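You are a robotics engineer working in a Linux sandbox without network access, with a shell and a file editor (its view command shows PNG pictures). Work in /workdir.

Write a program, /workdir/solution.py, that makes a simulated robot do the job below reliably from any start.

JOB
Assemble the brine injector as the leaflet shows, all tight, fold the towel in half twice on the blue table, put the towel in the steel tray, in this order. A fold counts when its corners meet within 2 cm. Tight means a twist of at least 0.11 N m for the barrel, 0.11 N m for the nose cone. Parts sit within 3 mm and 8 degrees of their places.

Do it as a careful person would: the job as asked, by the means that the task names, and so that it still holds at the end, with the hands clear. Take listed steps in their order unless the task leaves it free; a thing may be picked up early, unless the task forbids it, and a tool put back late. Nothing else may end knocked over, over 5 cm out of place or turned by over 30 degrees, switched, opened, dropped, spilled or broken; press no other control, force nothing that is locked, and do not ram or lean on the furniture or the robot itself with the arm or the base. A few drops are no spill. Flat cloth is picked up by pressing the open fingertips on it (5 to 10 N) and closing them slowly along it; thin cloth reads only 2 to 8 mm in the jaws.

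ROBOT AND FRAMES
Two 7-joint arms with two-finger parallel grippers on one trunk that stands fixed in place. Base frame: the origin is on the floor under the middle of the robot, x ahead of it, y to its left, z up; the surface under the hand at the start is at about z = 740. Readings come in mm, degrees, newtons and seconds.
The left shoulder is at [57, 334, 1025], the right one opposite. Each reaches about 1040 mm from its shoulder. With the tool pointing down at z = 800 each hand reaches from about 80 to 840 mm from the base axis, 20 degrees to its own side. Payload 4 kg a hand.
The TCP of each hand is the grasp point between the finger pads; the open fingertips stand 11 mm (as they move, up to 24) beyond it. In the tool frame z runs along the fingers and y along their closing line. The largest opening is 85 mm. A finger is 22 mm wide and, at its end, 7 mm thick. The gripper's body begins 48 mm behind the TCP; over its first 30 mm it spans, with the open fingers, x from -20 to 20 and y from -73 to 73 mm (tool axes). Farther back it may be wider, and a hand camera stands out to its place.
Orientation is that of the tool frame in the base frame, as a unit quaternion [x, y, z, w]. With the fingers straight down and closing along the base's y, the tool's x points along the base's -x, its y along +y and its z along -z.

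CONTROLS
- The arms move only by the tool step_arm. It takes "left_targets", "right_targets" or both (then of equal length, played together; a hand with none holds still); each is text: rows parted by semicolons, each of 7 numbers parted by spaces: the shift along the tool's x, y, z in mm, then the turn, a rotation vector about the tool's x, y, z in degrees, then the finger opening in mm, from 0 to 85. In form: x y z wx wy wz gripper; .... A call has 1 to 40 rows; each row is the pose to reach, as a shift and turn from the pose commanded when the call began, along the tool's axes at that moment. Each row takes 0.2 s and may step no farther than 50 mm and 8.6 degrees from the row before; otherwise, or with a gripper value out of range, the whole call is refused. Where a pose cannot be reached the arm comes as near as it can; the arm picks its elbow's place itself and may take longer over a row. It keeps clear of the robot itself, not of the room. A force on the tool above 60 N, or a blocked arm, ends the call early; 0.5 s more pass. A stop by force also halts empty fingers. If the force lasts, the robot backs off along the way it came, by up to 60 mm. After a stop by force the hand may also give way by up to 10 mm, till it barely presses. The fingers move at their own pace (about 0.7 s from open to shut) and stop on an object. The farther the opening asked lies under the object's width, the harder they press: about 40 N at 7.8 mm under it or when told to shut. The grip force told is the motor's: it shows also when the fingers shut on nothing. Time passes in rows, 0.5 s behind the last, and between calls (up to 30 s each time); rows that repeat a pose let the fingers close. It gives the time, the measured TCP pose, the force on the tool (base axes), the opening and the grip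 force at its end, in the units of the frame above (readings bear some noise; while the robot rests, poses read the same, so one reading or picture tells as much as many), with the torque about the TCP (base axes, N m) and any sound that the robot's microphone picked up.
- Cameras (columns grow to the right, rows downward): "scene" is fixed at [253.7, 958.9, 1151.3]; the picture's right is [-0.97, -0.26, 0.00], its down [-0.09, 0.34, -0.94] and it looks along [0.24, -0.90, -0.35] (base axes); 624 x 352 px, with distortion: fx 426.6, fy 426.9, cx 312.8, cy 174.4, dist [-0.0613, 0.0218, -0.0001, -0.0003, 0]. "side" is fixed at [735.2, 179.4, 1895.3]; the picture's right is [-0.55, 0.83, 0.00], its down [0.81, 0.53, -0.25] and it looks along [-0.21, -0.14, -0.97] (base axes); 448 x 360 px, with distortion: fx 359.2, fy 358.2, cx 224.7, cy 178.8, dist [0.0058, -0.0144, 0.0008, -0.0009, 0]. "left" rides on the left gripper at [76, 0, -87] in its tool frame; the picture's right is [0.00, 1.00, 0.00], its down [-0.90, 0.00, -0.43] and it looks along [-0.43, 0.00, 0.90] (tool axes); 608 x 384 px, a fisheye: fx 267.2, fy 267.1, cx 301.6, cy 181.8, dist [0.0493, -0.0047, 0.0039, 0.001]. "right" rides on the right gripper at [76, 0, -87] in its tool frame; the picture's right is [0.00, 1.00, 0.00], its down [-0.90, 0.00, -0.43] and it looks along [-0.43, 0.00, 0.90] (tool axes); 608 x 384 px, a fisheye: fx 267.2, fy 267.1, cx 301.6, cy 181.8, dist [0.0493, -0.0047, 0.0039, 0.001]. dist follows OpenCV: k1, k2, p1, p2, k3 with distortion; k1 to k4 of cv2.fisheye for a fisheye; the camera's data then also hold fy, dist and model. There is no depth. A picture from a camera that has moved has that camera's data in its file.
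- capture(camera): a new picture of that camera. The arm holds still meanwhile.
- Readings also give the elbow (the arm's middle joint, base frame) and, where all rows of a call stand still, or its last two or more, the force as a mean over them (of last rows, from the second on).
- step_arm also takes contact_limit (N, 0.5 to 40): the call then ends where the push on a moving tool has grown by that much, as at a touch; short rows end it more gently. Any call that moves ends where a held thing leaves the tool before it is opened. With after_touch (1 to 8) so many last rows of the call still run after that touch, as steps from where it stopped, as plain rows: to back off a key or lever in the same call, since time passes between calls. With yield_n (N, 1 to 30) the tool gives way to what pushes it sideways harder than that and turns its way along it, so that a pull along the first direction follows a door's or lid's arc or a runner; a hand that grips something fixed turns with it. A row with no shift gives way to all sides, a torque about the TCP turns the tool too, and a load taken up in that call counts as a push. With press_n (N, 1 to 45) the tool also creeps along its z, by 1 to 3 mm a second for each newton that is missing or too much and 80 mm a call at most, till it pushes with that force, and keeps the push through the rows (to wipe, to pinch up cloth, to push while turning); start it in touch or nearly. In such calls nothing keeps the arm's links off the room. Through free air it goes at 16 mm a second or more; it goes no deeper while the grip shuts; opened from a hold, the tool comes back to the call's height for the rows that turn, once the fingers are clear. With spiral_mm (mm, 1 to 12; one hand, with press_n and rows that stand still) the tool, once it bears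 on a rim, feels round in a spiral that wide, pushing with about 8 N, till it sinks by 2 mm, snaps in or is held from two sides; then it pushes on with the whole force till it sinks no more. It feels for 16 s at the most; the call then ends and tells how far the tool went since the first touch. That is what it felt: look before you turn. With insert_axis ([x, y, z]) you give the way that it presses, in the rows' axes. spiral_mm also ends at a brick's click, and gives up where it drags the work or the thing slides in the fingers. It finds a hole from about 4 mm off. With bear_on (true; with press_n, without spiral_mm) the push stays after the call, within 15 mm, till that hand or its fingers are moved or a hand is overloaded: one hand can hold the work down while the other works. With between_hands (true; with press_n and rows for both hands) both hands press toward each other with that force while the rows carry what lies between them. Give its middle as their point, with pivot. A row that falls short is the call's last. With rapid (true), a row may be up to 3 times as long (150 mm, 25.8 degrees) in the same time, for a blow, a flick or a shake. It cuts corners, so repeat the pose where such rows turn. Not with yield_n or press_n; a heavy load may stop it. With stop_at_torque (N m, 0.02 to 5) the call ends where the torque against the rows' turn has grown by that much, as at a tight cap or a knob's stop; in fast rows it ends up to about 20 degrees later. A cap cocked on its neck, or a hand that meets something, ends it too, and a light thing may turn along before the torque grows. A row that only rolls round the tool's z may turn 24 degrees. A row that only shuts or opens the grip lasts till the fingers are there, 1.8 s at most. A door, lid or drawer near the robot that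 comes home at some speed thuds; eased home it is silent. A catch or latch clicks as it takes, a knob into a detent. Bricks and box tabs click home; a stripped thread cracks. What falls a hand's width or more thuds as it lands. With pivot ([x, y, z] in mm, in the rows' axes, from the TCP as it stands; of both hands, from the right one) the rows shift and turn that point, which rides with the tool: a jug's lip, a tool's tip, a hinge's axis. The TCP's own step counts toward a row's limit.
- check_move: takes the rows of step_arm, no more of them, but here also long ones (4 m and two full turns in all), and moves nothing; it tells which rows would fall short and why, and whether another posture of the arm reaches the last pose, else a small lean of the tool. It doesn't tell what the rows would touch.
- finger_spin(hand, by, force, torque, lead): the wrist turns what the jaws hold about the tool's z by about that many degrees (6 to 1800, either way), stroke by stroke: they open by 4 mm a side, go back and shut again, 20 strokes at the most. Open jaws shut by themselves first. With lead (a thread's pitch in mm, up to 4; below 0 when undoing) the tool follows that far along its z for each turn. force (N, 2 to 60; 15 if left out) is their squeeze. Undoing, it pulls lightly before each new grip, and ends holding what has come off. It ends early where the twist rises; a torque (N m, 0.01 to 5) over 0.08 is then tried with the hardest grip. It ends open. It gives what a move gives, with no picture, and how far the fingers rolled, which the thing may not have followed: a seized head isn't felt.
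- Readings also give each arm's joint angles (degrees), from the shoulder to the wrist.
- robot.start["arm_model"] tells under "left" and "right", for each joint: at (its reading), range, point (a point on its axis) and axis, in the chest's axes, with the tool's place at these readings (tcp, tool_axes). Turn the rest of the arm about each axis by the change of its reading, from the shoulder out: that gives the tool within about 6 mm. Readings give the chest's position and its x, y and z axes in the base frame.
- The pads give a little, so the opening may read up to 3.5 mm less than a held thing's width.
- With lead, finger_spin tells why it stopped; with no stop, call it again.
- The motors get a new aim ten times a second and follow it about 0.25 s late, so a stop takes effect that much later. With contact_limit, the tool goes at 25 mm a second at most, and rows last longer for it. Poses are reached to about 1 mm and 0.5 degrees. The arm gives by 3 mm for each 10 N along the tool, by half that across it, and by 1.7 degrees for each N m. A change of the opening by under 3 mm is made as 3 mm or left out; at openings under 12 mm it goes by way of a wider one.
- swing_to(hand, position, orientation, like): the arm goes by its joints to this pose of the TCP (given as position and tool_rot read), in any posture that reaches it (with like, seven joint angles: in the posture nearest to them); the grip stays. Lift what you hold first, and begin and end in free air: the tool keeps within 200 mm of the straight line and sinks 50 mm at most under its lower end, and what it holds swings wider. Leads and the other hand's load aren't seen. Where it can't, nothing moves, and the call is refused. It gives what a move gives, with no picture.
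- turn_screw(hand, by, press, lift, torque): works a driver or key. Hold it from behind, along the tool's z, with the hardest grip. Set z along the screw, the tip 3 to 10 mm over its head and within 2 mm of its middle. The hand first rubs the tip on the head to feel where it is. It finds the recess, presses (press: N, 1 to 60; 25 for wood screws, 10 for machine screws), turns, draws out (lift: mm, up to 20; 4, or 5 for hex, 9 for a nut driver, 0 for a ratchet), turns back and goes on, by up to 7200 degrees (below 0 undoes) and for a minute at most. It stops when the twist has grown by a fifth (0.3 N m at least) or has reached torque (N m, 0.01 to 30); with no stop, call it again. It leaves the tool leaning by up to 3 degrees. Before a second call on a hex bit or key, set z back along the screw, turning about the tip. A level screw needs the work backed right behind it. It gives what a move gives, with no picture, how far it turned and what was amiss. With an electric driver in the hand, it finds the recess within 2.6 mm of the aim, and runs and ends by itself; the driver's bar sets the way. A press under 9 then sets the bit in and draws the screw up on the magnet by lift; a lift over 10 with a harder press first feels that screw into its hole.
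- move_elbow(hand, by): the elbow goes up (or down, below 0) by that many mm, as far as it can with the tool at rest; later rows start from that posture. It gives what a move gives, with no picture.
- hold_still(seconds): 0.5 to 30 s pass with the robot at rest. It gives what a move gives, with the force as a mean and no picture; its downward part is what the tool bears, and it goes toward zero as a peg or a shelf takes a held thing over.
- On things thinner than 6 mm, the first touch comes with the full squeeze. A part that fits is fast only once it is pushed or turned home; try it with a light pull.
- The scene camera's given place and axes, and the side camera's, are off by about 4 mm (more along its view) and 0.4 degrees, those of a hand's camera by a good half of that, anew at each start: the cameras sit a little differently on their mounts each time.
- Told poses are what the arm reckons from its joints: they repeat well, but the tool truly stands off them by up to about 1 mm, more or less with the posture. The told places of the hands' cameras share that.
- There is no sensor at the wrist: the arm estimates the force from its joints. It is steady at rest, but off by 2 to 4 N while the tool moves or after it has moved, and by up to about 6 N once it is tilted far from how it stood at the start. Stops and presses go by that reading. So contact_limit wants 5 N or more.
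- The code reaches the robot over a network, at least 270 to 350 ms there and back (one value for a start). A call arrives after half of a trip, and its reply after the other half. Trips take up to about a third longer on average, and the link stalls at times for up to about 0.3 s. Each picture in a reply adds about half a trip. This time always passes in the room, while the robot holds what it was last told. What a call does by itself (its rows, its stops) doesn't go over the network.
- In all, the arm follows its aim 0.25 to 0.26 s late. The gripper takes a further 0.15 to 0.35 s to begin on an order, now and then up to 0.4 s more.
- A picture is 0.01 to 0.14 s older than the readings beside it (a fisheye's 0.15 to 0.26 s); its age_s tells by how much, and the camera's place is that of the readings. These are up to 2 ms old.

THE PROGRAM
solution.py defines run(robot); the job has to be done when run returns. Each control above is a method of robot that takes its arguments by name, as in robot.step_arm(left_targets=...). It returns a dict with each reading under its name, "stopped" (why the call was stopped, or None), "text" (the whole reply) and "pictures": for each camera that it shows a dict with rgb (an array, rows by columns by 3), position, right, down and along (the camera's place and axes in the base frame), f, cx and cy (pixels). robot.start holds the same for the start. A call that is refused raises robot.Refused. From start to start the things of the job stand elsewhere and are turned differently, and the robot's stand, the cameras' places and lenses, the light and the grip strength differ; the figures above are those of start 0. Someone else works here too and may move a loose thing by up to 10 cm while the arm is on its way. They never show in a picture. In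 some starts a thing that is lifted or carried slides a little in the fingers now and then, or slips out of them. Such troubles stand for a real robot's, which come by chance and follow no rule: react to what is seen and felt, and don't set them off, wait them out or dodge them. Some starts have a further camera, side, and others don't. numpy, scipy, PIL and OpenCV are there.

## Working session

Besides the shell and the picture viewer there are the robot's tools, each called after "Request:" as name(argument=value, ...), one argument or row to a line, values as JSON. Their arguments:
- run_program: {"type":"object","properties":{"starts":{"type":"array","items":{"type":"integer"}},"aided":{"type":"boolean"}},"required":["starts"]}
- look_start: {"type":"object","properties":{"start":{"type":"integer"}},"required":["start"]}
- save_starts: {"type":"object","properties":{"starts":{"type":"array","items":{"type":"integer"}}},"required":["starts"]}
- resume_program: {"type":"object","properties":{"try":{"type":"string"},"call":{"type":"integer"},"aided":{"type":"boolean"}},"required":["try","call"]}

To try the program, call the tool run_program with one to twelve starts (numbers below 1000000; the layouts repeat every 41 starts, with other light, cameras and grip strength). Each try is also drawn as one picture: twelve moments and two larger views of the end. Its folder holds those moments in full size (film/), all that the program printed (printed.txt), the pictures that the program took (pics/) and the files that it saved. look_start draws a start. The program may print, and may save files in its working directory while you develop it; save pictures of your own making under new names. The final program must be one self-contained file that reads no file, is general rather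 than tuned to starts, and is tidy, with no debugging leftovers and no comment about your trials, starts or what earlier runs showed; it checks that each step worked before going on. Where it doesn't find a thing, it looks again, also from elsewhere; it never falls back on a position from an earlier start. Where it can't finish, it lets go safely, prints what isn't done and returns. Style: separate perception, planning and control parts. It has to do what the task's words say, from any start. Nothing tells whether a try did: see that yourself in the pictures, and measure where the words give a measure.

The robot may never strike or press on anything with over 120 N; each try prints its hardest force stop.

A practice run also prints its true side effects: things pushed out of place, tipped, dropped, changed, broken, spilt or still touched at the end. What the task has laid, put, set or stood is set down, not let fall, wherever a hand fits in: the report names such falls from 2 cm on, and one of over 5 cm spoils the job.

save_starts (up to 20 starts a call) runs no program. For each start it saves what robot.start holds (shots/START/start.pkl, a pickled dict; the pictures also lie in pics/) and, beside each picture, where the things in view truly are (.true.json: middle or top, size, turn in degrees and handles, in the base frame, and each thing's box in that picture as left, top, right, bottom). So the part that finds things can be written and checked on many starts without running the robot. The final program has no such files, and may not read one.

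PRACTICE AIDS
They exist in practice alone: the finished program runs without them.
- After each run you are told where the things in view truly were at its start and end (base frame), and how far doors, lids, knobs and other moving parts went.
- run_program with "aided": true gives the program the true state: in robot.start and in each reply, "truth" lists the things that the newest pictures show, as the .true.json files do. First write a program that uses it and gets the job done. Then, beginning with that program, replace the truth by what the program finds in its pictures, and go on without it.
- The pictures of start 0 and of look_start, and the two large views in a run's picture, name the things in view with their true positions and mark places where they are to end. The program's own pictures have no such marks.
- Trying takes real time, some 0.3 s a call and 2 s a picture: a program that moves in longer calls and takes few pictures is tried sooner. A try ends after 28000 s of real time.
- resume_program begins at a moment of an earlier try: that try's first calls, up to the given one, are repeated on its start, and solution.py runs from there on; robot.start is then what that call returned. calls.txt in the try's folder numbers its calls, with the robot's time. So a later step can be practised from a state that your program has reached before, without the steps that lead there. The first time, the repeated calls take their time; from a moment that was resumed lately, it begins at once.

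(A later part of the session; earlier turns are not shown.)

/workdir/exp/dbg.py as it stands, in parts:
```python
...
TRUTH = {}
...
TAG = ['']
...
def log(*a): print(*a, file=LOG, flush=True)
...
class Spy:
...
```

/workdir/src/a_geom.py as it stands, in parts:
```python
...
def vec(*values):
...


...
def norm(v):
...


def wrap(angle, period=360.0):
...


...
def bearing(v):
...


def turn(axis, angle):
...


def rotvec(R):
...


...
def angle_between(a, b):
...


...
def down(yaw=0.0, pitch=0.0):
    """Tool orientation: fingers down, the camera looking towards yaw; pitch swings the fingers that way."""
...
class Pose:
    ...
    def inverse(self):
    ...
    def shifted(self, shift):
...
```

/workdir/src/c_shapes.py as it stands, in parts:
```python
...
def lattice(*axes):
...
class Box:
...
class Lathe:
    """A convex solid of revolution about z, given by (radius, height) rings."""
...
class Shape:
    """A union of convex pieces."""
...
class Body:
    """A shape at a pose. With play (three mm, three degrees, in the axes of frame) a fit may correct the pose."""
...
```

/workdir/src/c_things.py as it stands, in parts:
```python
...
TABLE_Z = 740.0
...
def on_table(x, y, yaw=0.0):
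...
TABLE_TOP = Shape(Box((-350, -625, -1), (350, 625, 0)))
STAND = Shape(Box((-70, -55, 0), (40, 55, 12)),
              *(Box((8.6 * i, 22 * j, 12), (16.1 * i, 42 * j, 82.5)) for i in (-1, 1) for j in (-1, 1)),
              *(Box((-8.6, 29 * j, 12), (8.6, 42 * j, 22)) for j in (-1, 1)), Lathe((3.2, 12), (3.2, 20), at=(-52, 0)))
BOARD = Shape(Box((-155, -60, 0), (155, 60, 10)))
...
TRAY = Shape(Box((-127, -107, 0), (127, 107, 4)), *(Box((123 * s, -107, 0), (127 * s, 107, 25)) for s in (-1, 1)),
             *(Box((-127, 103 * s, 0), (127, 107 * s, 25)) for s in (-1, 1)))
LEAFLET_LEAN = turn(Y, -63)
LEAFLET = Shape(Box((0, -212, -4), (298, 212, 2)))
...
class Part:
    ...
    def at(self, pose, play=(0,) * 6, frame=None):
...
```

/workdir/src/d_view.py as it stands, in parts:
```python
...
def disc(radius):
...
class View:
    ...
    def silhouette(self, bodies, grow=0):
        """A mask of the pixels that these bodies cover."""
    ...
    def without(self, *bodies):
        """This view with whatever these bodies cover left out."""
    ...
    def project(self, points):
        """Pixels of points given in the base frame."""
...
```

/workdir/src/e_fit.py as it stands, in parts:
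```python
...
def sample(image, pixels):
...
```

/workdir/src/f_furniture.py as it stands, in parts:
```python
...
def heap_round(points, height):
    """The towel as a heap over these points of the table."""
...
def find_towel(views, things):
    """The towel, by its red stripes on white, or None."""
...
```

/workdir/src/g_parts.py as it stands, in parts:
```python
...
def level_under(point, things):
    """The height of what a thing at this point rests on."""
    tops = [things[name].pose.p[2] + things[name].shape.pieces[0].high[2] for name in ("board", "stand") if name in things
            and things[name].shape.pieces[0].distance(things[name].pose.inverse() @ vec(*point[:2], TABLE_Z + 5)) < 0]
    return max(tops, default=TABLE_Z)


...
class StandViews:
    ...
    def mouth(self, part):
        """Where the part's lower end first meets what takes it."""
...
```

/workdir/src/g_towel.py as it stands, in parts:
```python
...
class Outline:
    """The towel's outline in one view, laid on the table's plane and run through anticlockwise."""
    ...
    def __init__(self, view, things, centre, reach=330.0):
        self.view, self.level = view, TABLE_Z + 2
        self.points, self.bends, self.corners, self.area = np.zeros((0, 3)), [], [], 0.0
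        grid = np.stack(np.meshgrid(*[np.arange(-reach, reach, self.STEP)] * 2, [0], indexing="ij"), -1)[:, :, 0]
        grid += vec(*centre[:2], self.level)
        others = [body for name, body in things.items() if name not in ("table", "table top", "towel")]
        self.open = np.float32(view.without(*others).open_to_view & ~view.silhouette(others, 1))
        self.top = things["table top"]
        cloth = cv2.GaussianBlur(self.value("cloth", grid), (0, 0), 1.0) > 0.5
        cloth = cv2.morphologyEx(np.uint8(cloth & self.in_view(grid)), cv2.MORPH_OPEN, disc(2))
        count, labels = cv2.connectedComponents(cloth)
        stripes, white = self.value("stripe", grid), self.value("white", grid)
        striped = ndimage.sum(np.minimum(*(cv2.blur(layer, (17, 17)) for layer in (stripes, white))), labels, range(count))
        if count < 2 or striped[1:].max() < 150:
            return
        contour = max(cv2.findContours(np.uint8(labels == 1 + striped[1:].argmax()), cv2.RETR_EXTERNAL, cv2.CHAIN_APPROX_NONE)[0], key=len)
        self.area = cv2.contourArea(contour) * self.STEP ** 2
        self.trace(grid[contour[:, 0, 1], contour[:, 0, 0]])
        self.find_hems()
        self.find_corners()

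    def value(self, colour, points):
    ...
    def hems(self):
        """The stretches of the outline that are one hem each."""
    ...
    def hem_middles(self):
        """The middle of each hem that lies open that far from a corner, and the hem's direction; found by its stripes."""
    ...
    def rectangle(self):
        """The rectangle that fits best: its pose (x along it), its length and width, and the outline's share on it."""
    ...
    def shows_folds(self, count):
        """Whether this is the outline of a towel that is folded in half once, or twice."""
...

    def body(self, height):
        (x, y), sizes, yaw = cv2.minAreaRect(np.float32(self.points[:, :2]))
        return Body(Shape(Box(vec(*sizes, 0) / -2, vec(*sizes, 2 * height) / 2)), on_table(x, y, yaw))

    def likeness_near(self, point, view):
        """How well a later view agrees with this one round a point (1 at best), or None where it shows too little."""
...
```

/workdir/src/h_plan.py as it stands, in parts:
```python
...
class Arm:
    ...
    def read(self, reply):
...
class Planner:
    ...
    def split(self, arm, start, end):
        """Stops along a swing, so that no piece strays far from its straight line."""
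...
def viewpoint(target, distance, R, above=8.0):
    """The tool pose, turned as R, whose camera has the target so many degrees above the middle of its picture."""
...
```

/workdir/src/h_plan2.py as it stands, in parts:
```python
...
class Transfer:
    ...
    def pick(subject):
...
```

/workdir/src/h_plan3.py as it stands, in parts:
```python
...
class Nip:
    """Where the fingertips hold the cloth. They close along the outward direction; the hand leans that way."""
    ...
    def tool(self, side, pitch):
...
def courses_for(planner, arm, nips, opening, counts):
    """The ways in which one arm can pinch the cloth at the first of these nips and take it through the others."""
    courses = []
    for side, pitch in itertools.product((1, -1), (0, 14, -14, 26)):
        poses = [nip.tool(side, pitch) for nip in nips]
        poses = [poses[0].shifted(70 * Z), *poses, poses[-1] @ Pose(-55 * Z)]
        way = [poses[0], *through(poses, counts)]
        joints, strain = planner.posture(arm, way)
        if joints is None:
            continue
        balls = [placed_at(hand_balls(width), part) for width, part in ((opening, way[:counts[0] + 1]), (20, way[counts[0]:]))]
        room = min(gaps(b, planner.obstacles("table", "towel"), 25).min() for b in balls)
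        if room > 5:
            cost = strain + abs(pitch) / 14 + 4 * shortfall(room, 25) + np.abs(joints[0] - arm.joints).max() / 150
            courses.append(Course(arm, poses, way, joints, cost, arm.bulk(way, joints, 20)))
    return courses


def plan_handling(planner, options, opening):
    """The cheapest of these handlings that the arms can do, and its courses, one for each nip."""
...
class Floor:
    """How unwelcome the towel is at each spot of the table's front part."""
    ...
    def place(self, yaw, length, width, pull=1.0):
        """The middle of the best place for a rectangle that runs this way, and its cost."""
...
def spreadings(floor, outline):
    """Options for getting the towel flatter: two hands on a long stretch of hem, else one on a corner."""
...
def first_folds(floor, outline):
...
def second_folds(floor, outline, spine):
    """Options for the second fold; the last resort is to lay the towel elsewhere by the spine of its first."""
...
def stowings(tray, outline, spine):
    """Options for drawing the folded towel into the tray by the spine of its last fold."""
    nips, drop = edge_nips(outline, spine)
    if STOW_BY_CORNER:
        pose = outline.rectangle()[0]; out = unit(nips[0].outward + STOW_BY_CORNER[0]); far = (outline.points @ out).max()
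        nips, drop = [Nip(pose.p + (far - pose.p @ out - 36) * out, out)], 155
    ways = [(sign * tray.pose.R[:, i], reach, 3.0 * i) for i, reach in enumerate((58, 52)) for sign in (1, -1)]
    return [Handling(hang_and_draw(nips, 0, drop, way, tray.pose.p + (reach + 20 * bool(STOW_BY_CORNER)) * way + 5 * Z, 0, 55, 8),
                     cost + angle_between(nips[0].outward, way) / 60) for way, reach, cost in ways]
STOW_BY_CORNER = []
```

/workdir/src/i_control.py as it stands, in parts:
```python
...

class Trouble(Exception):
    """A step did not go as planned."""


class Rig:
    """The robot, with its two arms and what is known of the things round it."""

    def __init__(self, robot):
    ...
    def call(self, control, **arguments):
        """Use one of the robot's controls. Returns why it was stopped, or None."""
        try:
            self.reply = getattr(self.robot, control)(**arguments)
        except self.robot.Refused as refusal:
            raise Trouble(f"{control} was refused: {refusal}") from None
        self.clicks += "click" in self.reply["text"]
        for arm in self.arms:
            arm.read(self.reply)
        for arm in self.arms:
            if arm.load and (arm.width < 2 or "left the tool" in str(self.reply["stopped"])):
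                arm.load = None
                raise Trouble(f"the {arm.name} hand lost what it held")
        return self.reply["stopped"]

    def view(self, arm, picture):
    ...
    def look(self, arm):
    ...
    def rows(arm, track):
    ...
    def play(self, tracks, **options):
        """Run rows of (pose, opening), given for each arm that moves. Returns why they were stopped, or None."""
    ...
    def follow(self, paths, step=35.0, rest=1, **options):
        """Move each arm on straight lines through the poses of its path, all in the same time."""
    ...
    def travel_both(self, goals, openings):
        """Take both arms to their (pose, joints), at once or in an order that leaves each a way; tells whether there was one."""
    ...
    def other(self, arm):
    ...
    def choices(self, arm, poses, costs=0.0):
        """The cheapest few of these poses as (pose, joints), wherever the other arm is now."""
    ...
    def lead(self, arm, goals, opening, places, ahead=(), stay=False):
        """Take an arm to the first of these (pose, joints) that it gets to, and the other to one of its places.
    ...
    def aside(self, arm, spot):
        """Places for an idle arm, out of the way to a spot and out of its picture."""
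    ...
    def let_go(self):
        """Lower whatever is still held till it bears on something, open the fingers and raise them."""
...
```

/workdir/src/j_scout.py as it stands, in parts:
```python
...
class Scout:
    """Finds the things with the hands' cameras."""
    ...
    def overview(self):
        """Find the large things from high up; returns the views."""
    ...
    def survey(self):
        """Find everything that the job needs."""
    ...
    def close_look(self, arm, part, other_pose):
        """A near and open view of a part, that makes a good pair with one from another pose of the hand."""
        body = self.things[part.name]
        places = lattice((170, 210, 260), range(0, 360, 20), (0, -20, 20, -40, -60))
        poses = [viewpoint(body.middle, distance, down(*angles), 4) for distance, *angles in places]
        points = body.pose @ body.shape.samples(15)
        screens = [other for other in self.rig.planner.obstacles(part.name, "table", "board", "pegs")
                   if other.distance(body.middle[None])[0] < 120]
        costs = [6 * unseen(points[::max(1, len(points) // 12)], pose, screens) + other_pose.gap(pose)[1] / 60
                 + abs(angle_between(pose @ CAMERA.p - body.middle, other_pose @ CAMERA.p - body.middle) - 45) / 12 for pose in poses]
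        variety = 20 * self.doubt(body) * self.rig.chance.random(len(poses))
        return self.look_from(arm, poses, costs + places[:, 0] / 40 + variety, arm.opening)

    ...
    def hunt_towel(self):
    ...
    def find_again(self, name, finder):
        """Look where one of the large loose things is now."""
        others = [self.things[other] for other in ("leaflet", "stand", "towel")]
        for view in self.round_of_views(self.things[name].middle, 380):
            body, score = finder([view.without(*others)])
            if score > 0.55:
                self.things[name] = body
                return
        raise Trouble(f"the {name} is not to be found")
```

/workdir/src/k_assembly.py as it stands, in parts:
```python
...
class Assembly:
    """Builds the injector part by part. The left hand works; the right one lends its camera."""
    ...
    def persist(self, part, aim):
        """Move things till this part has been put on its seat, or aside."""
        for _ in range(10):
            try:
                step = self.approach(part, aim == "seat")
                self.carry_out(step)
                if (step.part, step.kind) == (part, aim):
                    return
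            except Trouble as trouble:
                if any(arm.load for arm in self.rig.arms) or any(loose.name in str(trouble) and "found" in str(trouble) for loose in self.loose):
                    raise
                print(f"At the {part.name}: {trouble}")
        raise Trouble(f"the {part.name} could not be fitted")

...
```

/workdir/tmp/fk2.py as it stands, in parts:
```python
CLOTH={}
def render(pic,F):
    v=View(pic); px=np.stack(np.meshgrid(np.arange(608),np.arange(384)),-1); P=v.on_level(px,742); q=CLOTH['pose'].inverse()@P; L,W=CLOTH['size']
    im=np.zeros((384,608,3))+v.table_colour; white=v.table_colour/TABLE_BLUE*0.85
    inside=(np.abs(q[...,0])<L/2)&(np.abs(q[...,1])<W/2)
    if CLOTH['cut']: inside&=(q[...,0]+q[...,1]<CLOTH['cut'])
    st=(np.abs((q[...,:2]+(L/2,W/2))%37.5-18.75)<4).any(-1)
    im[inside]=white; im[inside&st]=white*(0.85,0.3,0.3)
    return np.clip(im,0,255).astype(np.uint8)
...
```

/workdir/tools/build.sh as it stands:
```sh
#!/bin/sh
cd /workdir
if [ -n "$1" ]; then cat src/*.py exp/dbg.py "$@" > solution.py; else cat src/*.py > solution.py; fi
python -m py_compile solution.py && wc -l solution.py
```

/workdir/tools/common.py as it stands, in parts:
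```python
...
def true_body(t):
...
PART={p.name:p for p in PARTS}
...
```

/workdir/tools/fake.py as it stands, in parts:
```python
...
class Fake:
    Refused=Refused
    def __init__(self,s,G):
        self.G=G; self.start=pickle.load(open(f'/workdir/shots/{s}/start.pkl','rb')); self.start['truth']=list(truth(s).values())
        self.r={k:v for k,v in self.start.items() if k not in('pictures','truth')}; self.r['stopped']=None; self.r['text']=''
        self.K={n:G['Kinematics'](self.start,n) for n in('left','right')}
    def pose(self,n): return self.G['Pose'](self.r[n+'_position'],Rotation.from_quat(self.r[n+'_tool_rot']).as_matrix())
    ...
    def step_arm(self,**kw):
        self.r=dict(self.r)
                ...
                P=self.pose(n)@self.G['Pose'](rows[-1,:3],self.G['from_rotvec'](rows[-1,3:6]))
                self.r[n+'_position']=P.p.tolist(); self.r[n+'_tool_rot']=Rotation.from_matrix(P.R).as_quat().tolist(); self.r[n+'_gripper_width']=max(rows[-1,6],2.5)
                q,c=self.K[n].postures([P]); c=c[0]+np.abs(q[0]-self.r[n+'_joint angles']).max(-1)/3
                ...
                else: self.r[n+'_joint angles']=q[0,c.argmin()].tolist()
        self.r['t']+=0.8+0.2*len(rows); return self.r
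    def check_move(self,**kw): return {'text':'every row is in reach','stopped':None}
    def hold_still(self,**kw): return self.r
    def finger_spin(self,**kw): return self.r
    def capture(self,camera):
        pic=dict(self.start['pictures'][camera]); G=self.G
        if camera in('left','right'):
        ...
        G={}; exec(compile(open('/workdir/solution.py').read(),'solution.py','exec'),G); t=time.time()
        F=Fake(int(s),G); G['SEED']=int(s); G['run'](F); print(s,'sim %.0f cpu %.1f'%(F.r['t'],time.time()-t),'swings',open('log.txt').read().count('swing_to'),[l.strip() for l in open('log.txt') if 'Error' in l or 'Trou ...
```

```bash
cd /workdir; python - <<'E'
def sub(f, old, new, count=1):
    s=open(f).read(); assert s.count(old)>=1, (f, old); open(f,'w').write(s.replace(old,new,count))
sub('src/i_control.py','''class Trouble(Exception):
    """A step did not go as planned."""
''','''class Trouble(Exception):
    """A step did not go as planned; it may be tried again."""


class Failure(Exception):
    """The job can't go on."""
''')
s=open('src/j_scout.py').read().replace('raise Trouble(','raise Failure(').replace('variety, arm.opening)','variety, max(arm.opening, 25))')
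s=s.replace('''        others = [self.things[other] for other in ("leaflet", "stand", "towel")]
''','').replace('view.without(*others)','view.without(self.things["leaflet"], self.things["stand"])')
open('src/j_scout.py','w').write(s)
sub('src/k_assembly.py',''' or any(loose.name in str(trouble) and "found" in str(trouble) for loose in self.loose):''',':')
sub('src/k_assembly.py','raise Trouble(f"the {part.name} could not be fitted")','raise Failure(f"the {part.name} could not be fitted")')
sub('src/g_parts.py','''for name in ("board", "stand") if name in things
            and things[name].shape.pieces[0].distance(things[name].pose.inverse() @ vec(*point[:2], TABLE_Z + 5)) < 0]''','''for name in ("board", "stand", "tray") if name in things
            and things[name].shape.pieces[0].distance(things[name].pose.inverse() @ vec(*point[:2], TABLE_Z + 2)) < 0]''')
sub('src/g_towel.py','''if name not in ("table", "table top", "towel")]''','''if name not in ("table", "table top", "towel", "tray")]''')
sub('src/g_towel.py','''        cloth = cv2.GaussianBlur(self.value("cloth", grid), (0, 0), 1.0) > 0.5
''','''        stripes, white = self.value("stripe", grid), self.value("white", grid)
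        before_tray = sample(np.float32(view.silhouette([things["tray"]], 5)), view.project(grid)) > 0
        cloth = np.where(before_tray, cv2.morphologyEx(stripes, cv2.MORPH_CLOSE, disc(18)),
                         cv2.GaussianBlur(self.value("cloth", grid), (0, 0), 1.0)) > 0.5
''')
sub('src/g_towel.py','''        count, labels = cv2.connectedComponents(cloth)
        stripes, white = self.value("stripe", grid), self.value("white", grid)
''','''        count, labels = cv2.connectedComponents(cloth)
''')
sub('src/g_towel.py','''    def body(self, height):''','''    def lies_in(self, tray):
        return (np.abs(tray.pose.inverse() @ self.points) < TRAY.vertices.max(0) + 3).all(1).mean() > 0.97

    def body(self, height):''')
sub('src/h_plan3.py','''    courses = []
    for side, pitch''','''    courses, rise = [], level_under(nips[0].point, planner.things) - TABLE_Z
    nips = [Nip(nips[0].point + (rise + 6 * (rise > 0)) * Z, nips[0].outward), *nips[1:]]
    for side, pitch''')
s=open('src/h_plan3.py').read()
a=s.index('    if STOW_BY_CORNER:'); b=s.index('    ways = [(sign * tray')
s=s[:a]+s[b:]
s=s.replace('(reach + 20 * bool(STOW_BY_CORNER))','reach').replace('STOW_BY_CORNER = []\n','')
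open('src/h_plan3.py','w').write(s)
E
cat > src/l_towel.py <<'E'


# ---------------------------------------------------------------------------
# Control: the towel
# ---------------------------------------------------------------------------

class TowelWork:
    """Spreads, folds and stows the towel, all by one means: pinch it up, let it hang, and draw it out flat."""

    PINCHES = {0: (40, 7), 1: (40, 9), 2: (40, 9)}  # opening and press, by the number of folds made

    def __init__(self, rig, scout):
        self.rig, self.scout, self.floor = rig, scout, Floor(rig.things)
        self.spot = rig.things["towel"].pose.p
        self.folds, self.spine, self.wary, self.long = 0, X, True, 0

    def run(self):
        for attempt in range(16):
            try:
                if self.advance(max(attempt - 3 - self.folds, 0)):
                    return
            except Trouble as trouble:
                print(f"At the towel: {trouble}")
                self.rig.let_go()
        raise Failure("the towel could not be folded and stowed")

    def advance(self, variety):
        """Look at the towel and do what it needs next; tells whether nothing was left to do."""
        things = self.rig.things
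        if self.folds == 2:
            self.scout.find_again("tray", find_tray)
        outline = self.inspect()
        if self.folds and not outline.shows_folds(self.folds):
            self.folds = 0
        if self.folds == 2 and outline.lies_in(things["tray"]):
            return True
        if self.folds == 2:
            options = stowings(things["tray"], outline, self.spine)
        elif self.folds == 1:
            options = second_folds(self.floor, outline, self.spine)
        else:
            options = first_folds(self.floor, outline) + spreadings(self.floor, outline)
        for option in options:
            option.cost += variety * self.rig.chance.random()
        done = self.handle(options, outline)
        self.folds += bool(done and done.folding)
        return False

    def inspect(self):
        """The towel's outline, seen from above."""
        rig = self.rig
        for distance in (350 if self.folds else 440, 440, 490, 540):
            angles = lattice(range(0, 360, 15), (-10, 0, 10, -25))
            poses = [viewpoint(self.spot, distance, down(bearing(self.spine) + 90 + yaw, pitch), 15) for yaw, pitch in angles]
            costs = np.abs(angles[:, 1] + 10) / 10 + np.abs(wrap(angles[:, 0], 90)) / 10 + np.abs(wrap(angles[:, 0], 180)) / 90 * self.long
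            rig.lead(rig.right, rig.choices(rig.right, poses, costs), 85, rig.aside(rig.left, self.spot))
            outline = Outline(rig.look(rig.right), rig.things, self.spot)
            rig.things["towel"] = outline.body(45) if outline.area else self.scout.hunt_towel()
            shift, self.spot = norm(rig.things["towel"].pose.p - self.spot), rig.things["towel"].pose.p
            if outline.area and (shift < 90 or outline.free.mean() > 0.95):
                return outline
        raise Trouble("the towel is not to be seen in full")

    def handle(self, options, outline):
        """Carry out the best of these options; returns it if the cloth was held to the end."""
        rig, (opening, press) = self.rig, self.PINCHES[self.folds]
        option, courses = plan_handling(rig.planner, options, opening)
        if courses is None:
            raise Trouble("the hands can't get at the towel")
        stages, arms = option.stages, [course.arm for course in courses]
        if len(courses) == 1:
            stops = list(zip(courses[0].way, courses[0].joints))
            rig.lead(arms[0], stops[:1], opening, rig.aside(rig.other(arms[0]), self.spot), stops[::3])
        elif not rig.travel_both({c.arm: (c.poses[0], c.joints[0]) for c in courses}, dict.fromkeys(arms, opening)):
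            raise Trouble("the arms are in each other's way")
        if self.wary and (outline.likeness_near(stages[0][-1].point, rig.look(arms[-1])) or 1) < 0.45:
            self.wary = False
            return None
        self.wary = True
        rig.follow({c.arm: [c.poses[1].shifted(9 * Z)] for c in courses}, step=15, rest=0)
        widths = [opening] * 8 + [*np.linspace(opening, 0, 8)[1:], 0]
        rig.play({c.arm: [(c.poses[1].shifted(9 * Z), width) for width in widths] for c in courses}, press_n=press)
        held = self.draw(courses, slice(2, 3), 12) and self.draw(courses, slice(3, 5), 25) and self.draw(courses, slice(5, -1), 18)
        if held:
            self.spot = vec(*np.mean([nip.point for nip in (*stages[-2], *stages[-1])], axis=0)[:2], TABLE_Z)
            self.spine, self.long = stages[-1][0].outward, 3 * (len(arms) == 1)
        else:
            rig.follow({arm: [arm.pose.shifted((TABLE_Z + 45 - arm.pose.p[2]) * Z)] for arm in arms}, step=20, contact_limit=8)
        rig.play({arm: [(arm.pose, width) for width in (16, 32)] for arm in arms})
        rig.follow({arm: [arm.pose @ Pose(-55 * Z)] for arm in arms}, step=12)
        return option if held else None

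    def draw(self, courses, stages, step):
        """Run through some stages; tells whether each hand still has the cloth."""
        stopped = self.rig.follow({course.arm: course.poses[stages] for course in courses}, step=step)
        return not stopped and min(course.arm.width for course in courses) > 0.9
E
cat > src/m_job.py <<'E'


# ---------------------------------------------------------------------------
# The job
# ---------------------------------------------------------------------------

def run(robot):
    rig = Rig(robot)
    scout = Scout(rig)
    undone = ["assemble the injector", "fold the towel twice and put it in the tray"]
    try:
        scout.survey()
        Assembly(rig, scout).run()
        undone.pop(0)
        TowelWork(rig, scout).run()
        print("The injector is assembled, and the folded towel lies in the tray.")
    except Exception as failure:
        print(f"Not done: {'; '.join(undone)} ({failure}).")
    rig.let_go()
E
cat > exp/e8.py <<'E'
def tb(n):
    t = TRUTH[n]; return 'truth %s t%d y%d z%s' % (t['centre'], t['tilt'], t['yaw'], t['foot_top_z'])
def tw():
    t = TRUTH['towel']; c = np.array(t['own_corners'])
    return 'own %s open %s top %s' % ((c - [0, 0, 740]).astype(int).tolist(), t['lies_open'], t['top_z'] - 740), 'gaps', sorted(int(norm(a - b)) for a, b in itertools.combinations(c, 2)), {k: v for k, v in t.items() if k not in ('name', 'centre', 'corners', 'own_corners', 'lies_open', 'top_z', 'box')} or ''
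def safe(f, *a):
    try: return f(*a)
    except Exception as e: return '-'
def wrap_method(owner, name, before=None, after=None):
    old = owner[name] if isinstance(owner, dict) else getattr(owner, name)
    def new(*a, **k):
        try: before and before(*a, **k)
        except Exception: log('SPYERR', traceback.format_exc())
        t0 = time.process_time()
        r = old(*a, **k); CPU[0] = time.process_time() - t0
        try: after and after(r, *a, **k)
        except Exception: log('SPYERR', traceback.format_exc())
        return r
    if isinstance(owner, dict): owner[name] = new
    else: setattr(owner, name, new)
CPU = [0]
def tag(t): TAG[0] = t
def spy_all(rig):
    G = globals(); now = lambda: 't=%.0f' % rig.reply['t']
    real_print = print
    G['print'] = lambda *a, **k: real_print(*a, **k) if k else (real_print(*a), log('PRINT', *a))
    wrap_method(Scout, 'survey', lambda s: tag('survey'), lambda r, s: [log('SURVEY', now(), n, b.middle, b.axis, safe(tb, n)) for n, b in s.things.items() if n in PART or n == 'stand'])
    wrap_method(G, 'search', None, lambda r, p, *a: log('SEARCH', p.name, r[0] and r[0].middle, '%.2f' % r[1], 'cpu %.1f' % CPU[0], safe(tb, p.name)))
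    wrap_method(G, 'find_furniture', None, lambda r, v: log('FURN', [(n, b.pose.p[:2].round().tolist(), round(float(s), 2)) for n, (b, s) in r.items()]))
    wrap_method(G, 'find_tray', None, lambda r, v: log('TRAY', r[0].pose.p, '%.0f %.2f' % (bearing(r[0].pose.R[:, 0]), r[1]), TRUTH.get('tray', {}).get('top')))
    wrap_method(Scout, 'hunt', lambda s, p, spot: (tag(p.name + ' hunt'), log('HUNT', p.name, spot, safe(tb, p.name))))
    wrap_method(Assembly, 'persist', lambda s, p, aim: (tag(p.name + ' look'), log('=====', p.name, aim, now())))
    wrap_method(G, 'plan_step', None, lambda r, *a: log('STEP', 'cpu %.1f' % CPU[0], r and ' '.join(map(str, (r.arm.name, r.part.name, r.kind, r.pick.hold.slant, 'hold', r.pick.hold.tool.p, 'costs', np.array([r.pick.hold.cost, r.pick.cost, r.place.cost]), 'open', r.pick.opening, r.place.opening, 'pick z', r.pick.tool.R[:, 2], 'place z', r.place.tool.R[:, 2])))))
    scores = []
    wrap_method(G, 'recognise', None, lambda r, *a: scores.append(r[1]))
    wrap_method(G, 'match', None, lambda r, e, b, reaches: len(reaches) == 1 and log('SEEN', e[0].part.name, b.middle, b.axis, 'scores %.2f %.2f' % (scores[-1], r), safe(tb, e[0].part.name)))
    wrap_method(Assembly, 'take', lambda s, step: tag(step.part.name + ' take'), lambda r, s, step: log('TAKEN', 'width %.1f' % step.arm.width))
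    wrap_method(Assembly, 'line_up', lambda s, p, place: tag(p.name + ' align'), lambda r, s, p, place: log('MOUTH', r and r.p))
    wrap_method(StandViews, 'held', None, lambda r, s, p, pose, tool: log('HELD', p.name, r[0].middle, r[0].axis, 'sup %.2f' % r[1], 'change', (tool.inverse() @ r[0].middle) - (tool.inverse() @ (pose @ p.shape.middle)), rotvec(tool.R.T @ r[0].pose.R @ pose.R.T @ tool.R), 'off', s.mouth(p) - r[0].pose.p, 'known', [round(k.support, 2) for k in s.known], 'cpu %.1f' % CPU[0], safe(tb, p.name)))
    wrap_method(Assembly, 'bring', None, lambda r, s, *a: log('   bottom', (s.hand.pose @ s.hand.load.pose).p - TABLE_Z * Z, 'TOUCH' * r))
    wrap_method(Assembly, 'insert', lambda s, p, m: tag(p.name + ' insert'), lambda r, s, p, m: log('INSERT', r, (s.hand.pose @ s.hand.load.pose).p - TABLE_Z * Z))
    wrap_method(Assembly, 'press_home', None, lambda r, s, p, c: log('PRESSED', 'clicks', rig.clicks - c, (s.hand.pose @ s.hand.load.pose).p - TABLE_Z * Z))
    wrap_method(Assembly, 'spin', None, lambda r, s, *a: log('SPIN', r, {k: v for k, v in rig.reply.items() if not k.startswith(('left', 'right', 'chest', 'truth', 'text', 'pic'))}))
    wrap_method(Assembly, 'check', lambda s, p, seat: tag(p.name + ' done'))
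    wrap_method(StandViews, 'seated', None, lambda r, s, p, pose: log('SEATED', p.name, r[0].pose.p - TABLE_Z * Z, 'rise %.1f' % (r[0].pose.p[2] - pose.p[2]), 'sup %.2f' % r[1], safe(tb, p.name)))
    def looked(o, s):
        r = o.rectangle(); own = np.array(TRUTH['towel']['own_corners']) if 'towel' in TRUTH else np.zeros((1, 3))
        log('LOOK', now(), 'folds', s.folds, 'area %.2f' % (o.area / 9e4), 'rect %.0f %.0f %.2f' % r[1:], 'corners', [(round(c.score, 2), int(np.linalg.norm(own - c.point, axis=1).min())) for c in o.corners], 'hems', [int(h.length) for h in o.hems() if h.length > 80], 'mids', len(o.hem_middles()), *safe(tw))
    wrap_method(TowelWork, 'inspect', lambda s: tag('inspect%d' % s.folds), looked)
    def planned(r, *a):
        option, courses = r; tag('pre')
        if courses: log('PLAN', '%.1fs' % CPU[0], 'optcost %.1f' % option.cost, 'span %.0f' % norm(option.stages[2][0].point - option.stages[2][-1].point), 'drop %.0f' % (option.stages[4][0].point[2] - 755), 'way %.0f' % bearing(option.stages[-1][0].outward), [(c.arm.name, round(float(c.cost), 1), c.poses[1].p.round().tolist(), round(angle_between(c.poses[1].R[:, 2], -Z))) for c in courses])
    wrap_method(G, 'plan_handling', None, planned)
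    def drawn(r, s, courses, stages, step):
        log('DRAW', stages.start, r, [c.arm.width for c in courses])
        if HANG and stages.start == 3 and (s.folds or courses[0].poses[5].p[2] < 950):
            tag('hang%d' % s.folds); rig.robot.capture(camera='scene'); log('HANG', *safe(tw))
    wrap_method(TowelWork, 'draw', None, drawn)
    wrap_method(Outline, 'likeness_near', None, lambda r, *a: log('LIKE', r))
HANG = False
def begin(robot):
    robot = Spy(robot); rig = robot.rig = Rig(robot); spy_all(rig)
    return rig, Scout(rig)
def guarded(rig, *jobs):
    for job in jobs:
        try: job()
        except Exception: log('FAIL', traceback.format_exc()); print('FAIL', traceback.format_exc().splitlines()[-1]); rig.let_go()
    log('END t=%.0f cpu %.0f' % (rig.reply['t'], time.process_time()))
def towel_only(rig, scout):
    far = scout.overview()
    rig.things['injector'] = Body(Shape(Lathe((22, 70), (22, 240)), Box((-8, -40, 70), (8, 40, 85)), Lathe((8, 12), (8, 52), at=(-52, 0))), rig.things['stand'].pose)
    rig.things['towel'] = find_towel(far[2:], rig.things) or scout.hunt_towel()
    TowelWork(rig, scout).run()
def assembly_only(rig, scout):
    scout.survey(); Assembly(rig, scout).run()
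def run(robot):
    rig, scout = begin(robot)
    guarded(rig, lambda: assembly_only(rig, scout), lambda: TowelWork(rig, scout).run())
E
cat tmp/t8.py | head -40; cat tools/par.sh; grep -n "def true_scene" -A22 tools/common.py; grep -n "def true_body" -A8 tools/common.py
```

```text
import sys; sys.path.insert(0,'tools')
from common import *
for s in map(int,sys.argv[1:]):
    if s==21: continue
    rig,V=start_views(s); th=rig.things; th.update(true_scene(s)); out='%2d'%s; T=truth(s)
    th['pegs']=Body(BOARD_PEGS,th['board'].pose)
    th['towel']=heap_round(np.array(T['towel']['centre'])+95*Lathe.CIRCLE,55)
    if os.path.exists('tmp/things5_%d.pkl'%s):
        S=pickle.load(open('tmp/things5_%d.pkl'%s,'rb'))
        for n in S:
            if n in PART and T[n]['tilt']>60:
                b=PART[n].at(Pose(*S[n])); R=turn(Z,bearing(b.axis))@turn(Y,T[n]['tilt']); th[n]=PART[n].at(resting(PART[n],T[n]['centre'],R,max(740,T[n]['foot_top_z'][0])))
    for s_,p,yaw in((20,GUARD,-45),(39,NOZZLE,3),(31,COLLAR,-25),(39,COLLAR,-13),(10,COLLAR,-19)):
        if s==s_: th[p.name]=p.at(resting(p,T[p.name]['centre'],turn(Z,yaw)@turn(Y,90),level_under(np.array(T[p.name]['centre']),th)))
    loose=list(PARTS); plate=Body(Shape(STAND.pieces[0]),th['stand'].pose)
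    jobs=[(p,False) for p in PARTS if level_under(th[p.name].middle,th)>751]+[(p,True) for p in PARTS]
    for p,final in jobs:
        t=time.time(); txt=''
        for k in range(4):
            tr=plan_step(rig.planner,rig.left,p,loose,final)
            if tr is None: txt+=' NONE'; break
            c=tr.pick.hold.cost+tr.pick.cost+tr.place.cost
            if tr.kind!='seat' or c>9 or k: txt+=' %s%s:%s %.0f'%(tr.kind+' ',tr.part.name.split()[-1][:3] if tr.part is not p else '',tr.pick.hold.slant[1:] or 'ends',c)+('' if tr.kind=='seat' else ' t%.0f'%angle_between(tr.place.part.R[:,2],Z) if tr.kind=='aside' else str((tr.place.part.p-tr.pick.part.p).round()))
            th[tr.part.name]=tr.part.at(tr.place.part)
            if tr.kind=='seat' or (not final and tr.part is p and tr.kind=='aside'): break
        if final: th[p.name]=p.at(seat_pose(p,th['stand'])); loose.remove(p)
        if txt or time.time()-t>5: out+=' |%s'%p.name.split()[-1][:4]+txt+(' %.0fs'%(time.time()-t) if time.time()-t>5 else '')
    print(out,flush=True)
#!/bin/bash
# par.sh script starts... : run on two cores
S=$1; shift; export OMP_NUM_THREADS=1 OPENBLAS_NUM_THREADS=1
printf '%s\n' "$@" | xargs -P2 -n1 python $S
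90:def true_scene(s):
91-    T=truth(s); t=np.array(T['blue table']['top']); th={'table':TABLE}
92-    th['table top']=Body(TABLE_TOP,Pose(t)); th['stand']=Body(STAND,Pose(t+[-50,245,0]))
93-    if 'drying board' in T: b=T['drying board']; th['board']=Body(BOARD,on_table(*b['centre'][:2],b['yaw']+90))
94-    if 'tray' in T: b=T['tray']; th['tray']=Body(TRAY,on_table(*b['top'][:2],b['yaw']))
95-    if 'leaflet' in T:
96-        l=T['leaflet']; R=turn(Z,wrap(l['yaw']+90,180)); th['leaflet']=Body(LEAFLET,Pose(vec(*l['centre'][:2],740)-R@vec(96,0,0),R@LEAFLET_LEAN))
97-    for n in PART:
98-        if n in T: th[n]=true_body(T[n])
99-    return th
100-def show_outline(o,c,half=200,size=390,truth=None):
101-    s=size/(2*half); im=np.ascontiguousarray(gam(rectify(o.view,vec(c[0]+half,c[1]+half,742),-Y,-X,2*half,2*half,s),0.8)[:size,:size,::-1])
102-    q=lambda p:(int((c[1]+half-p[1])*s),int((c[0]+half-p[0])*s))
103-    for i in range(0,len(o.points),2): cv2.circle(im,q(o.points[i]),1,(0,255,0) if o.hem[i] else (255,0,0) if o.free[i] else (0,0,0),-1)
104-    for k in o.bends:
105-        cv2.circle(im,q(k.point),5,(0,255,255) if k in o.corners else (128,128,128),1); cv2.putText(im,'%.2f'%k.score,(min(max(q(k.point)[0]-15,0),size-30),q(k.point)[1]+16),0,0.4,(0,255,255))
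106-    for h in o.hems() if len(o.points) else []:
107-        if h.length>80:
108-            P=o.points[h.indices]+7*o.normals[h.indices]; cv2.polylines(im,[np.int32([q(p) for p in P])],False,(255,0,255),1); cv2.putText(im,'%d'%h.length,q(P[len(P)//2]),0,0.45,(255,0,255),1)
109-    for k in truth or []: cv2.drawMarker(im,q(k),(0,0,0),0,8); cv2.putText(im,'%d'%(k[2]-740),(q(k)[0]+4,q(k)[1]-3),0,0.4,(0,0,0))
110-    return im
111-def sheet(ims,cols,f='tmp/a.png'):
112-    ims=list(ims); ims+=[np.zeros_like(ims[0])]*(-len(ims)%cols); cv2.imwrite('/workdir/'+f,np.vstack([np.hstack(ims[i:i+cols]) for i in range(0,len(ims),cols)]))
84:def true_body(t):
85-    shape=PART[t['name']].shape
86-    R=turn(Z,t['yaw']+(90 if t['name'] in('plunger','winged cap') else 0))@turn(Y,t['tilt'])
87-    p=resting(PART[t['name']],t['centre'],R,max(740,t['foot_top_z'][0])); q=Pose(np.array(t['centre'])-R@shape.middle,R)
88-    return PART[t['name']].at(p if abs(p.p[2]-q.p[2])<1.1 else q)
89-PART={p.name:p for p in PARTS}
90-def true_scene(s):
91-    T=truth(s); t=np.array(T['blue table']['top']); th={'table':TABLE}
92-    th['table top']=Body(TABLE_TOP,Pose(t)); th['stand']=Body(STAND,Pose(t+[-50,245,0]))
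```

```bash
cd /workdir; python - <<'E'
s=open('tools/fake.py').read()
s=s.replace("max(rows[-1,6],2.5)","max(rows[-1,6],self.grip if n=='left' else 2.5)").replace("    Refused=Refused\n","    Refused=Refused; grip=2.5; spins=0\n")
s=s.replace("    def finger_spin(self,**kw): return self.r\n","""    def finger_spin(self,**kw):
        self.spins+=1; r=dict(self.r); r['t']+=65 if self.spins%2 else 5; self.r=dict(r); r.update({'stopped':'twist','fingers rolled':690 if self.spins%2 else 2}); return r
""")
s=s.replace("if 'Error' in l or 'Trouble' in l and 'raise' not in l]","if l.startswith('PRINT') or ('Error' in l or 'Failure' in l or 'Trouble' in l) and 'raise' not in l]")
s=s.replace("        self.r['t']+=0.8+0.2*len(rows)","        self.r['t']+=1.0+0.2*len(rows)")
open('tools/fake.py','w').write(s)
E
cat > tmp/fk3.py <<'E'
exec(open('/workdir/tmp/fk2.py').read().split('def opening_scene')[0])
def pickle_dump(*a): pass
pickle = type('P', (), {'dump': staticmethod(pickle_dump)})
def find_furniture(views):
    T = TRUTH; t = np.array(T['blue table']['top']); b = T['drying board']
    l = T.get('leaflet', {'yaw': -90, 'centre': t + [150, 80, 0]}); R = turn(Z, wrap(l['yaw'] + 90, 180))
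    th = {'table top': Body(TABLE_TOP, Pose(t)), 'stand': Body(STAND, Pose(t + [-50, 245, 0]), colour='white'), 'board': Body(BOARD, on_table(*b['centre'][:2], b['yaw'] + 90)),
          'tray': Body(TRAY, on_table(*T['tray'].get('top', T['tray'].get('centre'))[:2], T['tray']['yaw'])), 'leaflet': Body(LEAFLET, Pose(vec(*l['centre'][:2], 740) - R @ vec(96, 0, 0), R @ LEAFLET_LEAN))}
    CLOTH.update(pose=on_table(*T['towel']['centre'][:2], 37 * SEED), size=(220, 220), cut=(-10, -120)[SEED % 2]); CLOTH['tray'] = th['tray']
    return {n: (b, 1) for n, b in th.items()}
def find_tray(views): return CLOTH['tray'], 1
def camera_mount(*a): return Pose(np.zeros(3))
def refine(body, *a, **k): return body, 1
def find_towel(*a): return heap_round(np.array(TRUTH['towel']['centre']) + 95 * Lathe.CIRCLE, 55)
def search(part, *a): return true_body(part.name), 0.9
def recognise(part, views, spot, things, reach): return things[part.name], 0.9
class Evidence:
    def __init__(self, view, part, things): self.part = part
def match(*a): return 0.9
class StandViews:
    known = []
    def __init__(self, views, things, bearer, hiding=()): self.things = things
    def mouth(self, part): return self.things['stand'].pose @ vec(part.place, 0, part.entry)
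    def held(self, part, pose, tool): return part.at(pose), 0.9
    def seated(self, part, pose): return part.at(pose), 0.9
_take, _bring, _release, _press = Assembly.take, Assembly.bring, Assembly.release, Assembly.press_home
def take(self, step): self.rig.robot.robot.grip = step.pick.hold.width; self.part = step.part; return _take(self, step)
def release(self, arm, access): _release(self, arm, access); self.rig.robot.robot.grip = 2.5
def bring(self, pose, step, limit=6):
    low = TABLE_Z + self.part.seat + 1 - pose.p[2]
    _bring(self, pose.shifted(max(low, 0) * Z), step, limit); return low > 0
def press_home(self, part, clicks): self.rig.clicks += 1
Assembly.take, Assembly.bring, Assembly.release, Assembly.press_home = take, bring, release, press_home
E
tools/build.sh exp/e8.py tmp/fk3.py; time tools/par.sh tools/fake.py 0 1 2>&1 | cut -c1-400
```

```text
2928 solution.py
FAIL KeyError: 'pose'
FAIL KeyError: 'table top'
0 sim 6 cpu 0.7 swings 0 ["KeyError: 'pose'", "PRINT FAIL KeyError: 'pose'", "KeyError: 'table top'", "PRINT FAIL KeyError: 'table top'"]
FAIL KeyError: 'pose'
FAIL KeyError: 'table top'
1 sim 6 cpu 0.7 swings 0 ["KeyError: 'pose'", "PRINT FAIL KeyError: 'pose'", "KeyError: 'table top'", "PRINT FAIL KeyError: 'table top'"]
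real	0m1.444s
user	0m1.901s
sys	0m0.377s
```

```bash
cd /workdir; sed -i 's/^def render(pic,F):/def render(pic,F):\n    if not CLOTH: return pic["rgb"]/' tmp/fk2.py; tools/build.sh exp/e8.py tmp/fk3.py; time tools/par.sh tools/fake.py 0 1 2>&1 | cut -c1-400; grep -A12 FAIL tmp/fake/0/log.txt | head -40
```

```text
2928 solution.py
1 sim 703 cpu 34.7 swings 0 ["TypeError: can't multiply sequence by non-int of type 'numpy.bool'", "TypeError: can't multiply sequence by non-int of type 'numpy.bool'", "TypeError: can't multiply sequence by non-int of type 'numpy.bool'", "TypeError: can't multiply sequence by non-int of type 'numpy.bool'", "TypeError: can't multiply sequence by non-int of type 'numpy.bool'", "TypeError: can't mul
At the towel: the right arm has no way to where it is needed
At the towel: the right arm has no way to where it is needed
At the towel: the right arm has no way to where it is needed
At the towel: the right arm has no way to where it is needed
At the towel: the right arm has no way to where it is needed
0 sim 762 cpu 82.4 swings 4 ["TypeError: can't multiply sequence by non-int of type 'numpy.bool'", "TypeError: can't multiply sequence by non-int of type 'numpy.bool'", "TypeError: can't multiply sequence by non-int of type 'numpy.bool'", "TypeError: can't multiply sequence by non-int of type 'numpy.bool'", "TypeError: can't multiply sequence by non-int of type 'numpy.bool'", "TypeError: can't mul
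real	1m22.958s
user	1m52.397s
sys	0m2.014s
```

```bash
cd /workdir; sed -i "s/'TOUCH' \* r/'TOUCH' * bool(r)/" exp/e8.py; grep -v -E 'SPYERR|^  File|^    |TypeError|^$|bottom' tmp/fake/0/log.txt | cut -c1-200 | sed -n '1,75p'
```

```text
  #2 step_arm t=6.2 l [ 650.7  256.7 1065. ] F[0. 0. 0.] w85.0 r [ 650.7 -243.3 1065. ] F[0. 0. 0.] w85.0  rows 26 q182  
  #3 v001_left_survey.pkl
  #4 v002_right_survey.pkl
FURN [('table top', [680.0, -75.0], 1.0), ('stand', [630.0, 170.0], 1.0), ('board', [509.0, 310.0], 1.0), ('tray', [592.0, -392.0], 1.0), ('leaflet', [734.0, 5.0], 1.0)]
  #6 step_arm t=8.0 l [649.3 285.  941. ] F[0. 0. 0.] w85.0  rows 4 q23  
  #7 v003_left_survey.pkl
  #9 step_arm t=10.0 l [499.3 285.  941. ] F[0. 0. 0.] w85.0  rows 5 q30  
  #10 v004_left_survey.pkl
  #12 step_arm t=11.8 l [395.  285.  946.7] F[0. 0. 0.] w85.0  rows 4 q12  
  #13 v005_left_survey.pkl
  #15 step_arm t=14.2 l [617.6 168.3 916.6] F[0. 0. 0.] w85.0  rows 7 q46  
  #16 v006_left_survey.pkl
  #18 step_arm t=17.2 l [617.6 171.7 916.6] F[0. 0. 0.] w85.0  rows 10 q49  
  #19 v007_left_survey.pkl
SEARCH winged cap [509.   78.  747.5] 0.90 cpu 0.0 truth [509.0, 78.0, 747.0] t0 y131 z[740.0, 755.0]
SEARCH nose cone [761. 369. 756.] 0.90 cpu 0.0 truth [761.0, 369.0, 756.0] t0 y128 z[740.0, 772.0]
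SEARCH piston [484.  343.  759.5] 0.90 cpu 0.0 truth [484.0, 343.0, 759.0] t0 y128 z[750.0, 769.0]
SEARCH dose collar [523. 210. 747.] 0.90 cpu 0.0 truth [523.0, 210.0, 747.0] t0 y-112 z[740.0, 754.0]
SEARCH needle guard [411. 442. 747.] 0.90 cpu 0.0 truth [411.0, 442.0, 747.0] t90 y40 z[740.0, 754.0]
SEARCH needle [569. 277. 781.] 0.90 cpu 0.0 truth [569.0, 277.0, 781.0] t0 y-90 z[750.0, 812.0]
SEARCH plunger [634.  310.  809.5] 0.90 cpu 0.0 truth [634.0, 310.0, 809.0] t0 y-90 z[750.0, 869.0]
SEARCH wide nozzle [382.  141.  747.5] 0.90 cpu 0.0 truth [382.0, 141.0, 747.0] t90 y-44 z[740.0, 755.0]
SEARCH barrel [644.  432.  756.5] 0.90 cpu 0.0 truth [644.0, 432.0, 756.0] t90 y-141 z[740.0, 773.0]
SEARCH return spring [573. 406. 754.] 0.90 cpu 0.0 truth [573.0, 406.0, 754.0] t0 y11 z[740.0, 768.0]
SURVEY t=17 stand [615.  170.  781.2] [0. 0. 1.] -
SURVEY t=17 winged cap [509.   78.  747.5] [0. 0. 1.] truth [509.0, 78.0, 747.0] t0 y131 z[740.0, 755.0]
SURVEY t=17 nose cone [761. 369. 756.] [0. 0. 1.] truth [761.0, 369.0, 756.0] t0 y128 z[740.0, 772.0]
SURVEY t=17 piston [484.  343.  759.5] [0. 0. 1.] truth [484.0, 343.0, 759.0] t0 y128 z[750.0, 769.0]
SURVEY t=17 dose collar [523. 210. 747.] [0. 0. 1.] truth [523.0, 210.0, 747.0] t0 y-112 z[740.0, 754.0]
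SURVEY t=17 needle guard [411. 442. 747.] [0.8 0.6 0. ] truth [411.0, 442.0, 747.0] t90 y40 z[740.0, 754.0]
SURVEY t=17 needle [569. 277. 781.] [0. 0. 1.] truth [569.0, 277.0, 781.0] t0 y-90 z[750.0, 812.0]
SURVEY t=17 plunger [634.  310.  809.5] [0. 0. 1.] truth [634.0, 310.0, 809.0] t0 y-90 z[750.0, 869.0]
SURVEY t=17 wide nozzle [382.  141.  747.5] [ 0.7 -0.7  0. ] truth [382.0, 141.0, 747.0] t90 y-44 z[740.0, 755.0]
SURVEY t=17 barrel [644.  432.  756.5] [-0.8 -0.6  0. ] truth [644.0, 432.0, 756.0] t90 y-141 z[740.0, 773.0]
SURVEY t=17 return spring [573. 406. 754.] [0. 0. 1.] truth [573.0, 406.0, 754.0] t0 y11 z[740.0, 768.0]
===== plunger seat t=17
STEP cpu 2.8 left plunger seat (0, 0) hold [  0.    0.  113.4] costs [0. 0. 0.] open 21.0 21.0 pick z [ 0.  0. -1.] place z [ 0.  0. -1.]
  #21 step_arm t=21.4 l [636.1 321.8 880.6] F[0. 0. 0.] w85.0  rows 16 q70  
  #22 v008_left_plunger-look.pkl
  #24 step_arm t=24.8 l [634.  310.  918.6] F[0. 0. 0.] w21.0  rows 12 q61  
  #25 v009_left_plunger-look.pkl
SEEN plunger [634.  310.  809.5] [0. 0. 1.] scores 0.90 0.90 truth [634.0, 310.0, 809.0] t0 y-90 z[750.0, 869.0]
  #26 step_arm t=27.8 l [634.  310.  871.4] F[0. 0. 0.] w21.0 {'contact_limit': 8} rows 10 q5  
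  #27 step_arm t=30.0 l [634.  310.  863.4] F[0. 0. 0.] w21.0 {'contact_limit': 6.0} rows 6 q0  
  #28 step_arm t=31.2 l [634.  310.  863.4] F[0. 0. 0.] w8.0  rows 1 q0  
  #29 step_arm t=33.2 l [634.  310.  903.4] F[0. 0. 0.] w8.0  rows 5 q4  
TAKEN width 8.0
  #31 step_arm t=38.0 l [630.  170.  971.4] F[0. 0. 0.] w8.0 r [630.   23.2 845.8] F[0. 0. 0.] w85.0  rows 19 q113  
  #32 step_arm t=40.2 l [630.  170.  945.4] F[0. 0. 0.] w8.0 {'contact_limit': 8} rows 6 q3  
  #33 v010_left_plunger-align.pkl
  #34 v011_right_plunger-align.pkl
HELD plunger [630.  170.  891.5] [0. 0. 1.] sup 0.90 change [0. 0. 0.] [-0.  0.  0.] off [ 0.  0. -9.] known [] cpu 0.0 truth [634.0, 310.0, 809.0] t0 y-90 z[750.0, 869.0]
MOUTH [630. 170. 823.]
  #35 step_arm t=41.8 l [630.  170.  941.9] F[0. 0. 0.] w8.0 {'contact_limit': 6.25} rows 3 q0  
  #36 step_arm t=43.4 l [630.  170.  938.9] F[0. 0. 0.] w8.0 {'contact_limit': 6.25} rows 3 q0  
  #37 step_arm t=46.0 l [630.  170.  931.4] F[0. 0. 0.] w8.0 {'contact_limit': 6.0} rows 8 q1  
  #38 step_arm t=50.0 l [630.  170.  873.4] F[0. 0. 0.] w8.0 {'contact_limit': 7.5} rows 15 q7  
  #39 step_arm t=52.2 l [630.  170.  866.4] F[0. 0. 0.] w8.0 {'contact_limit': 6.1} rows 6 q0  
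INSERT True [630. 170.  13.]
  #40 step_arm t=54.0 l [630.  170.  866.4] F[0. 0. 0.] w21.0  rows 4 q0  
  #41 step_arm t=56.4 l [630.  170.  921.6] F[0. 0. 0.] w21.0  rows 7 q6  
  #42 v012_left_plunger-done.pkl
  #43 v013_right_plunger-done.pkl
SEATED plunger [630. 170.  12.] rise 0.0 sup 0.90 truth [634.0, 310.0, 809.0] t0 y-90 z[750.0, 869.0]
===== dose collar seat t=56
STEP cpu 0.8 left dose collar seat (0, 12) hold [-4.3  0.  31. ] costs [1.5 0.1 0.8] open 34.0 34.0 pick z [-0.1 -0.2 -1. ] place z [ 0.   0.2 -1. ]
  #45 step_arm t=59.6 l [504.7 178.4 809.2] F[0. 0. 0.] w25.0  rows 11 q73  
  #46 v014_left_dose-collar-look.pkl
  #48 step_arm t=62.2 l [528.1 222.7 815. ] F[0. 0. 0.] w34.0  rows 8 q51  
  #49 v015_left_dose-collar-look.pkl
SEEN dose collar [523. 210. 747.] [0. 0. 1.] scores 0.90 0.90 truth [523.0, 210.0, 747.0] t0 y-112 z[740.0, 754.0]
  #50 step_arm t=64.8 l [525.3 215.6 778.8] F[0. 0. 0.] w34.0 {'contact_limit': 8} rows 8 q4  
  #51 step_arm t=67.0 l [524.6 214.  771. ] F[0. 0. 0.] w34.0 {'contact_limit': 6.0} rows 6 q1  
  #52 step_arm t=68.2 l [524.6 214.  771. ] F[0. 0. 0.] w21.0  rows 1 q0  
  #53 step_arm t=70.2 l [524.6 214.  811. ] F[0. 0. 0.] w21.0  rows 5 q4  
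```

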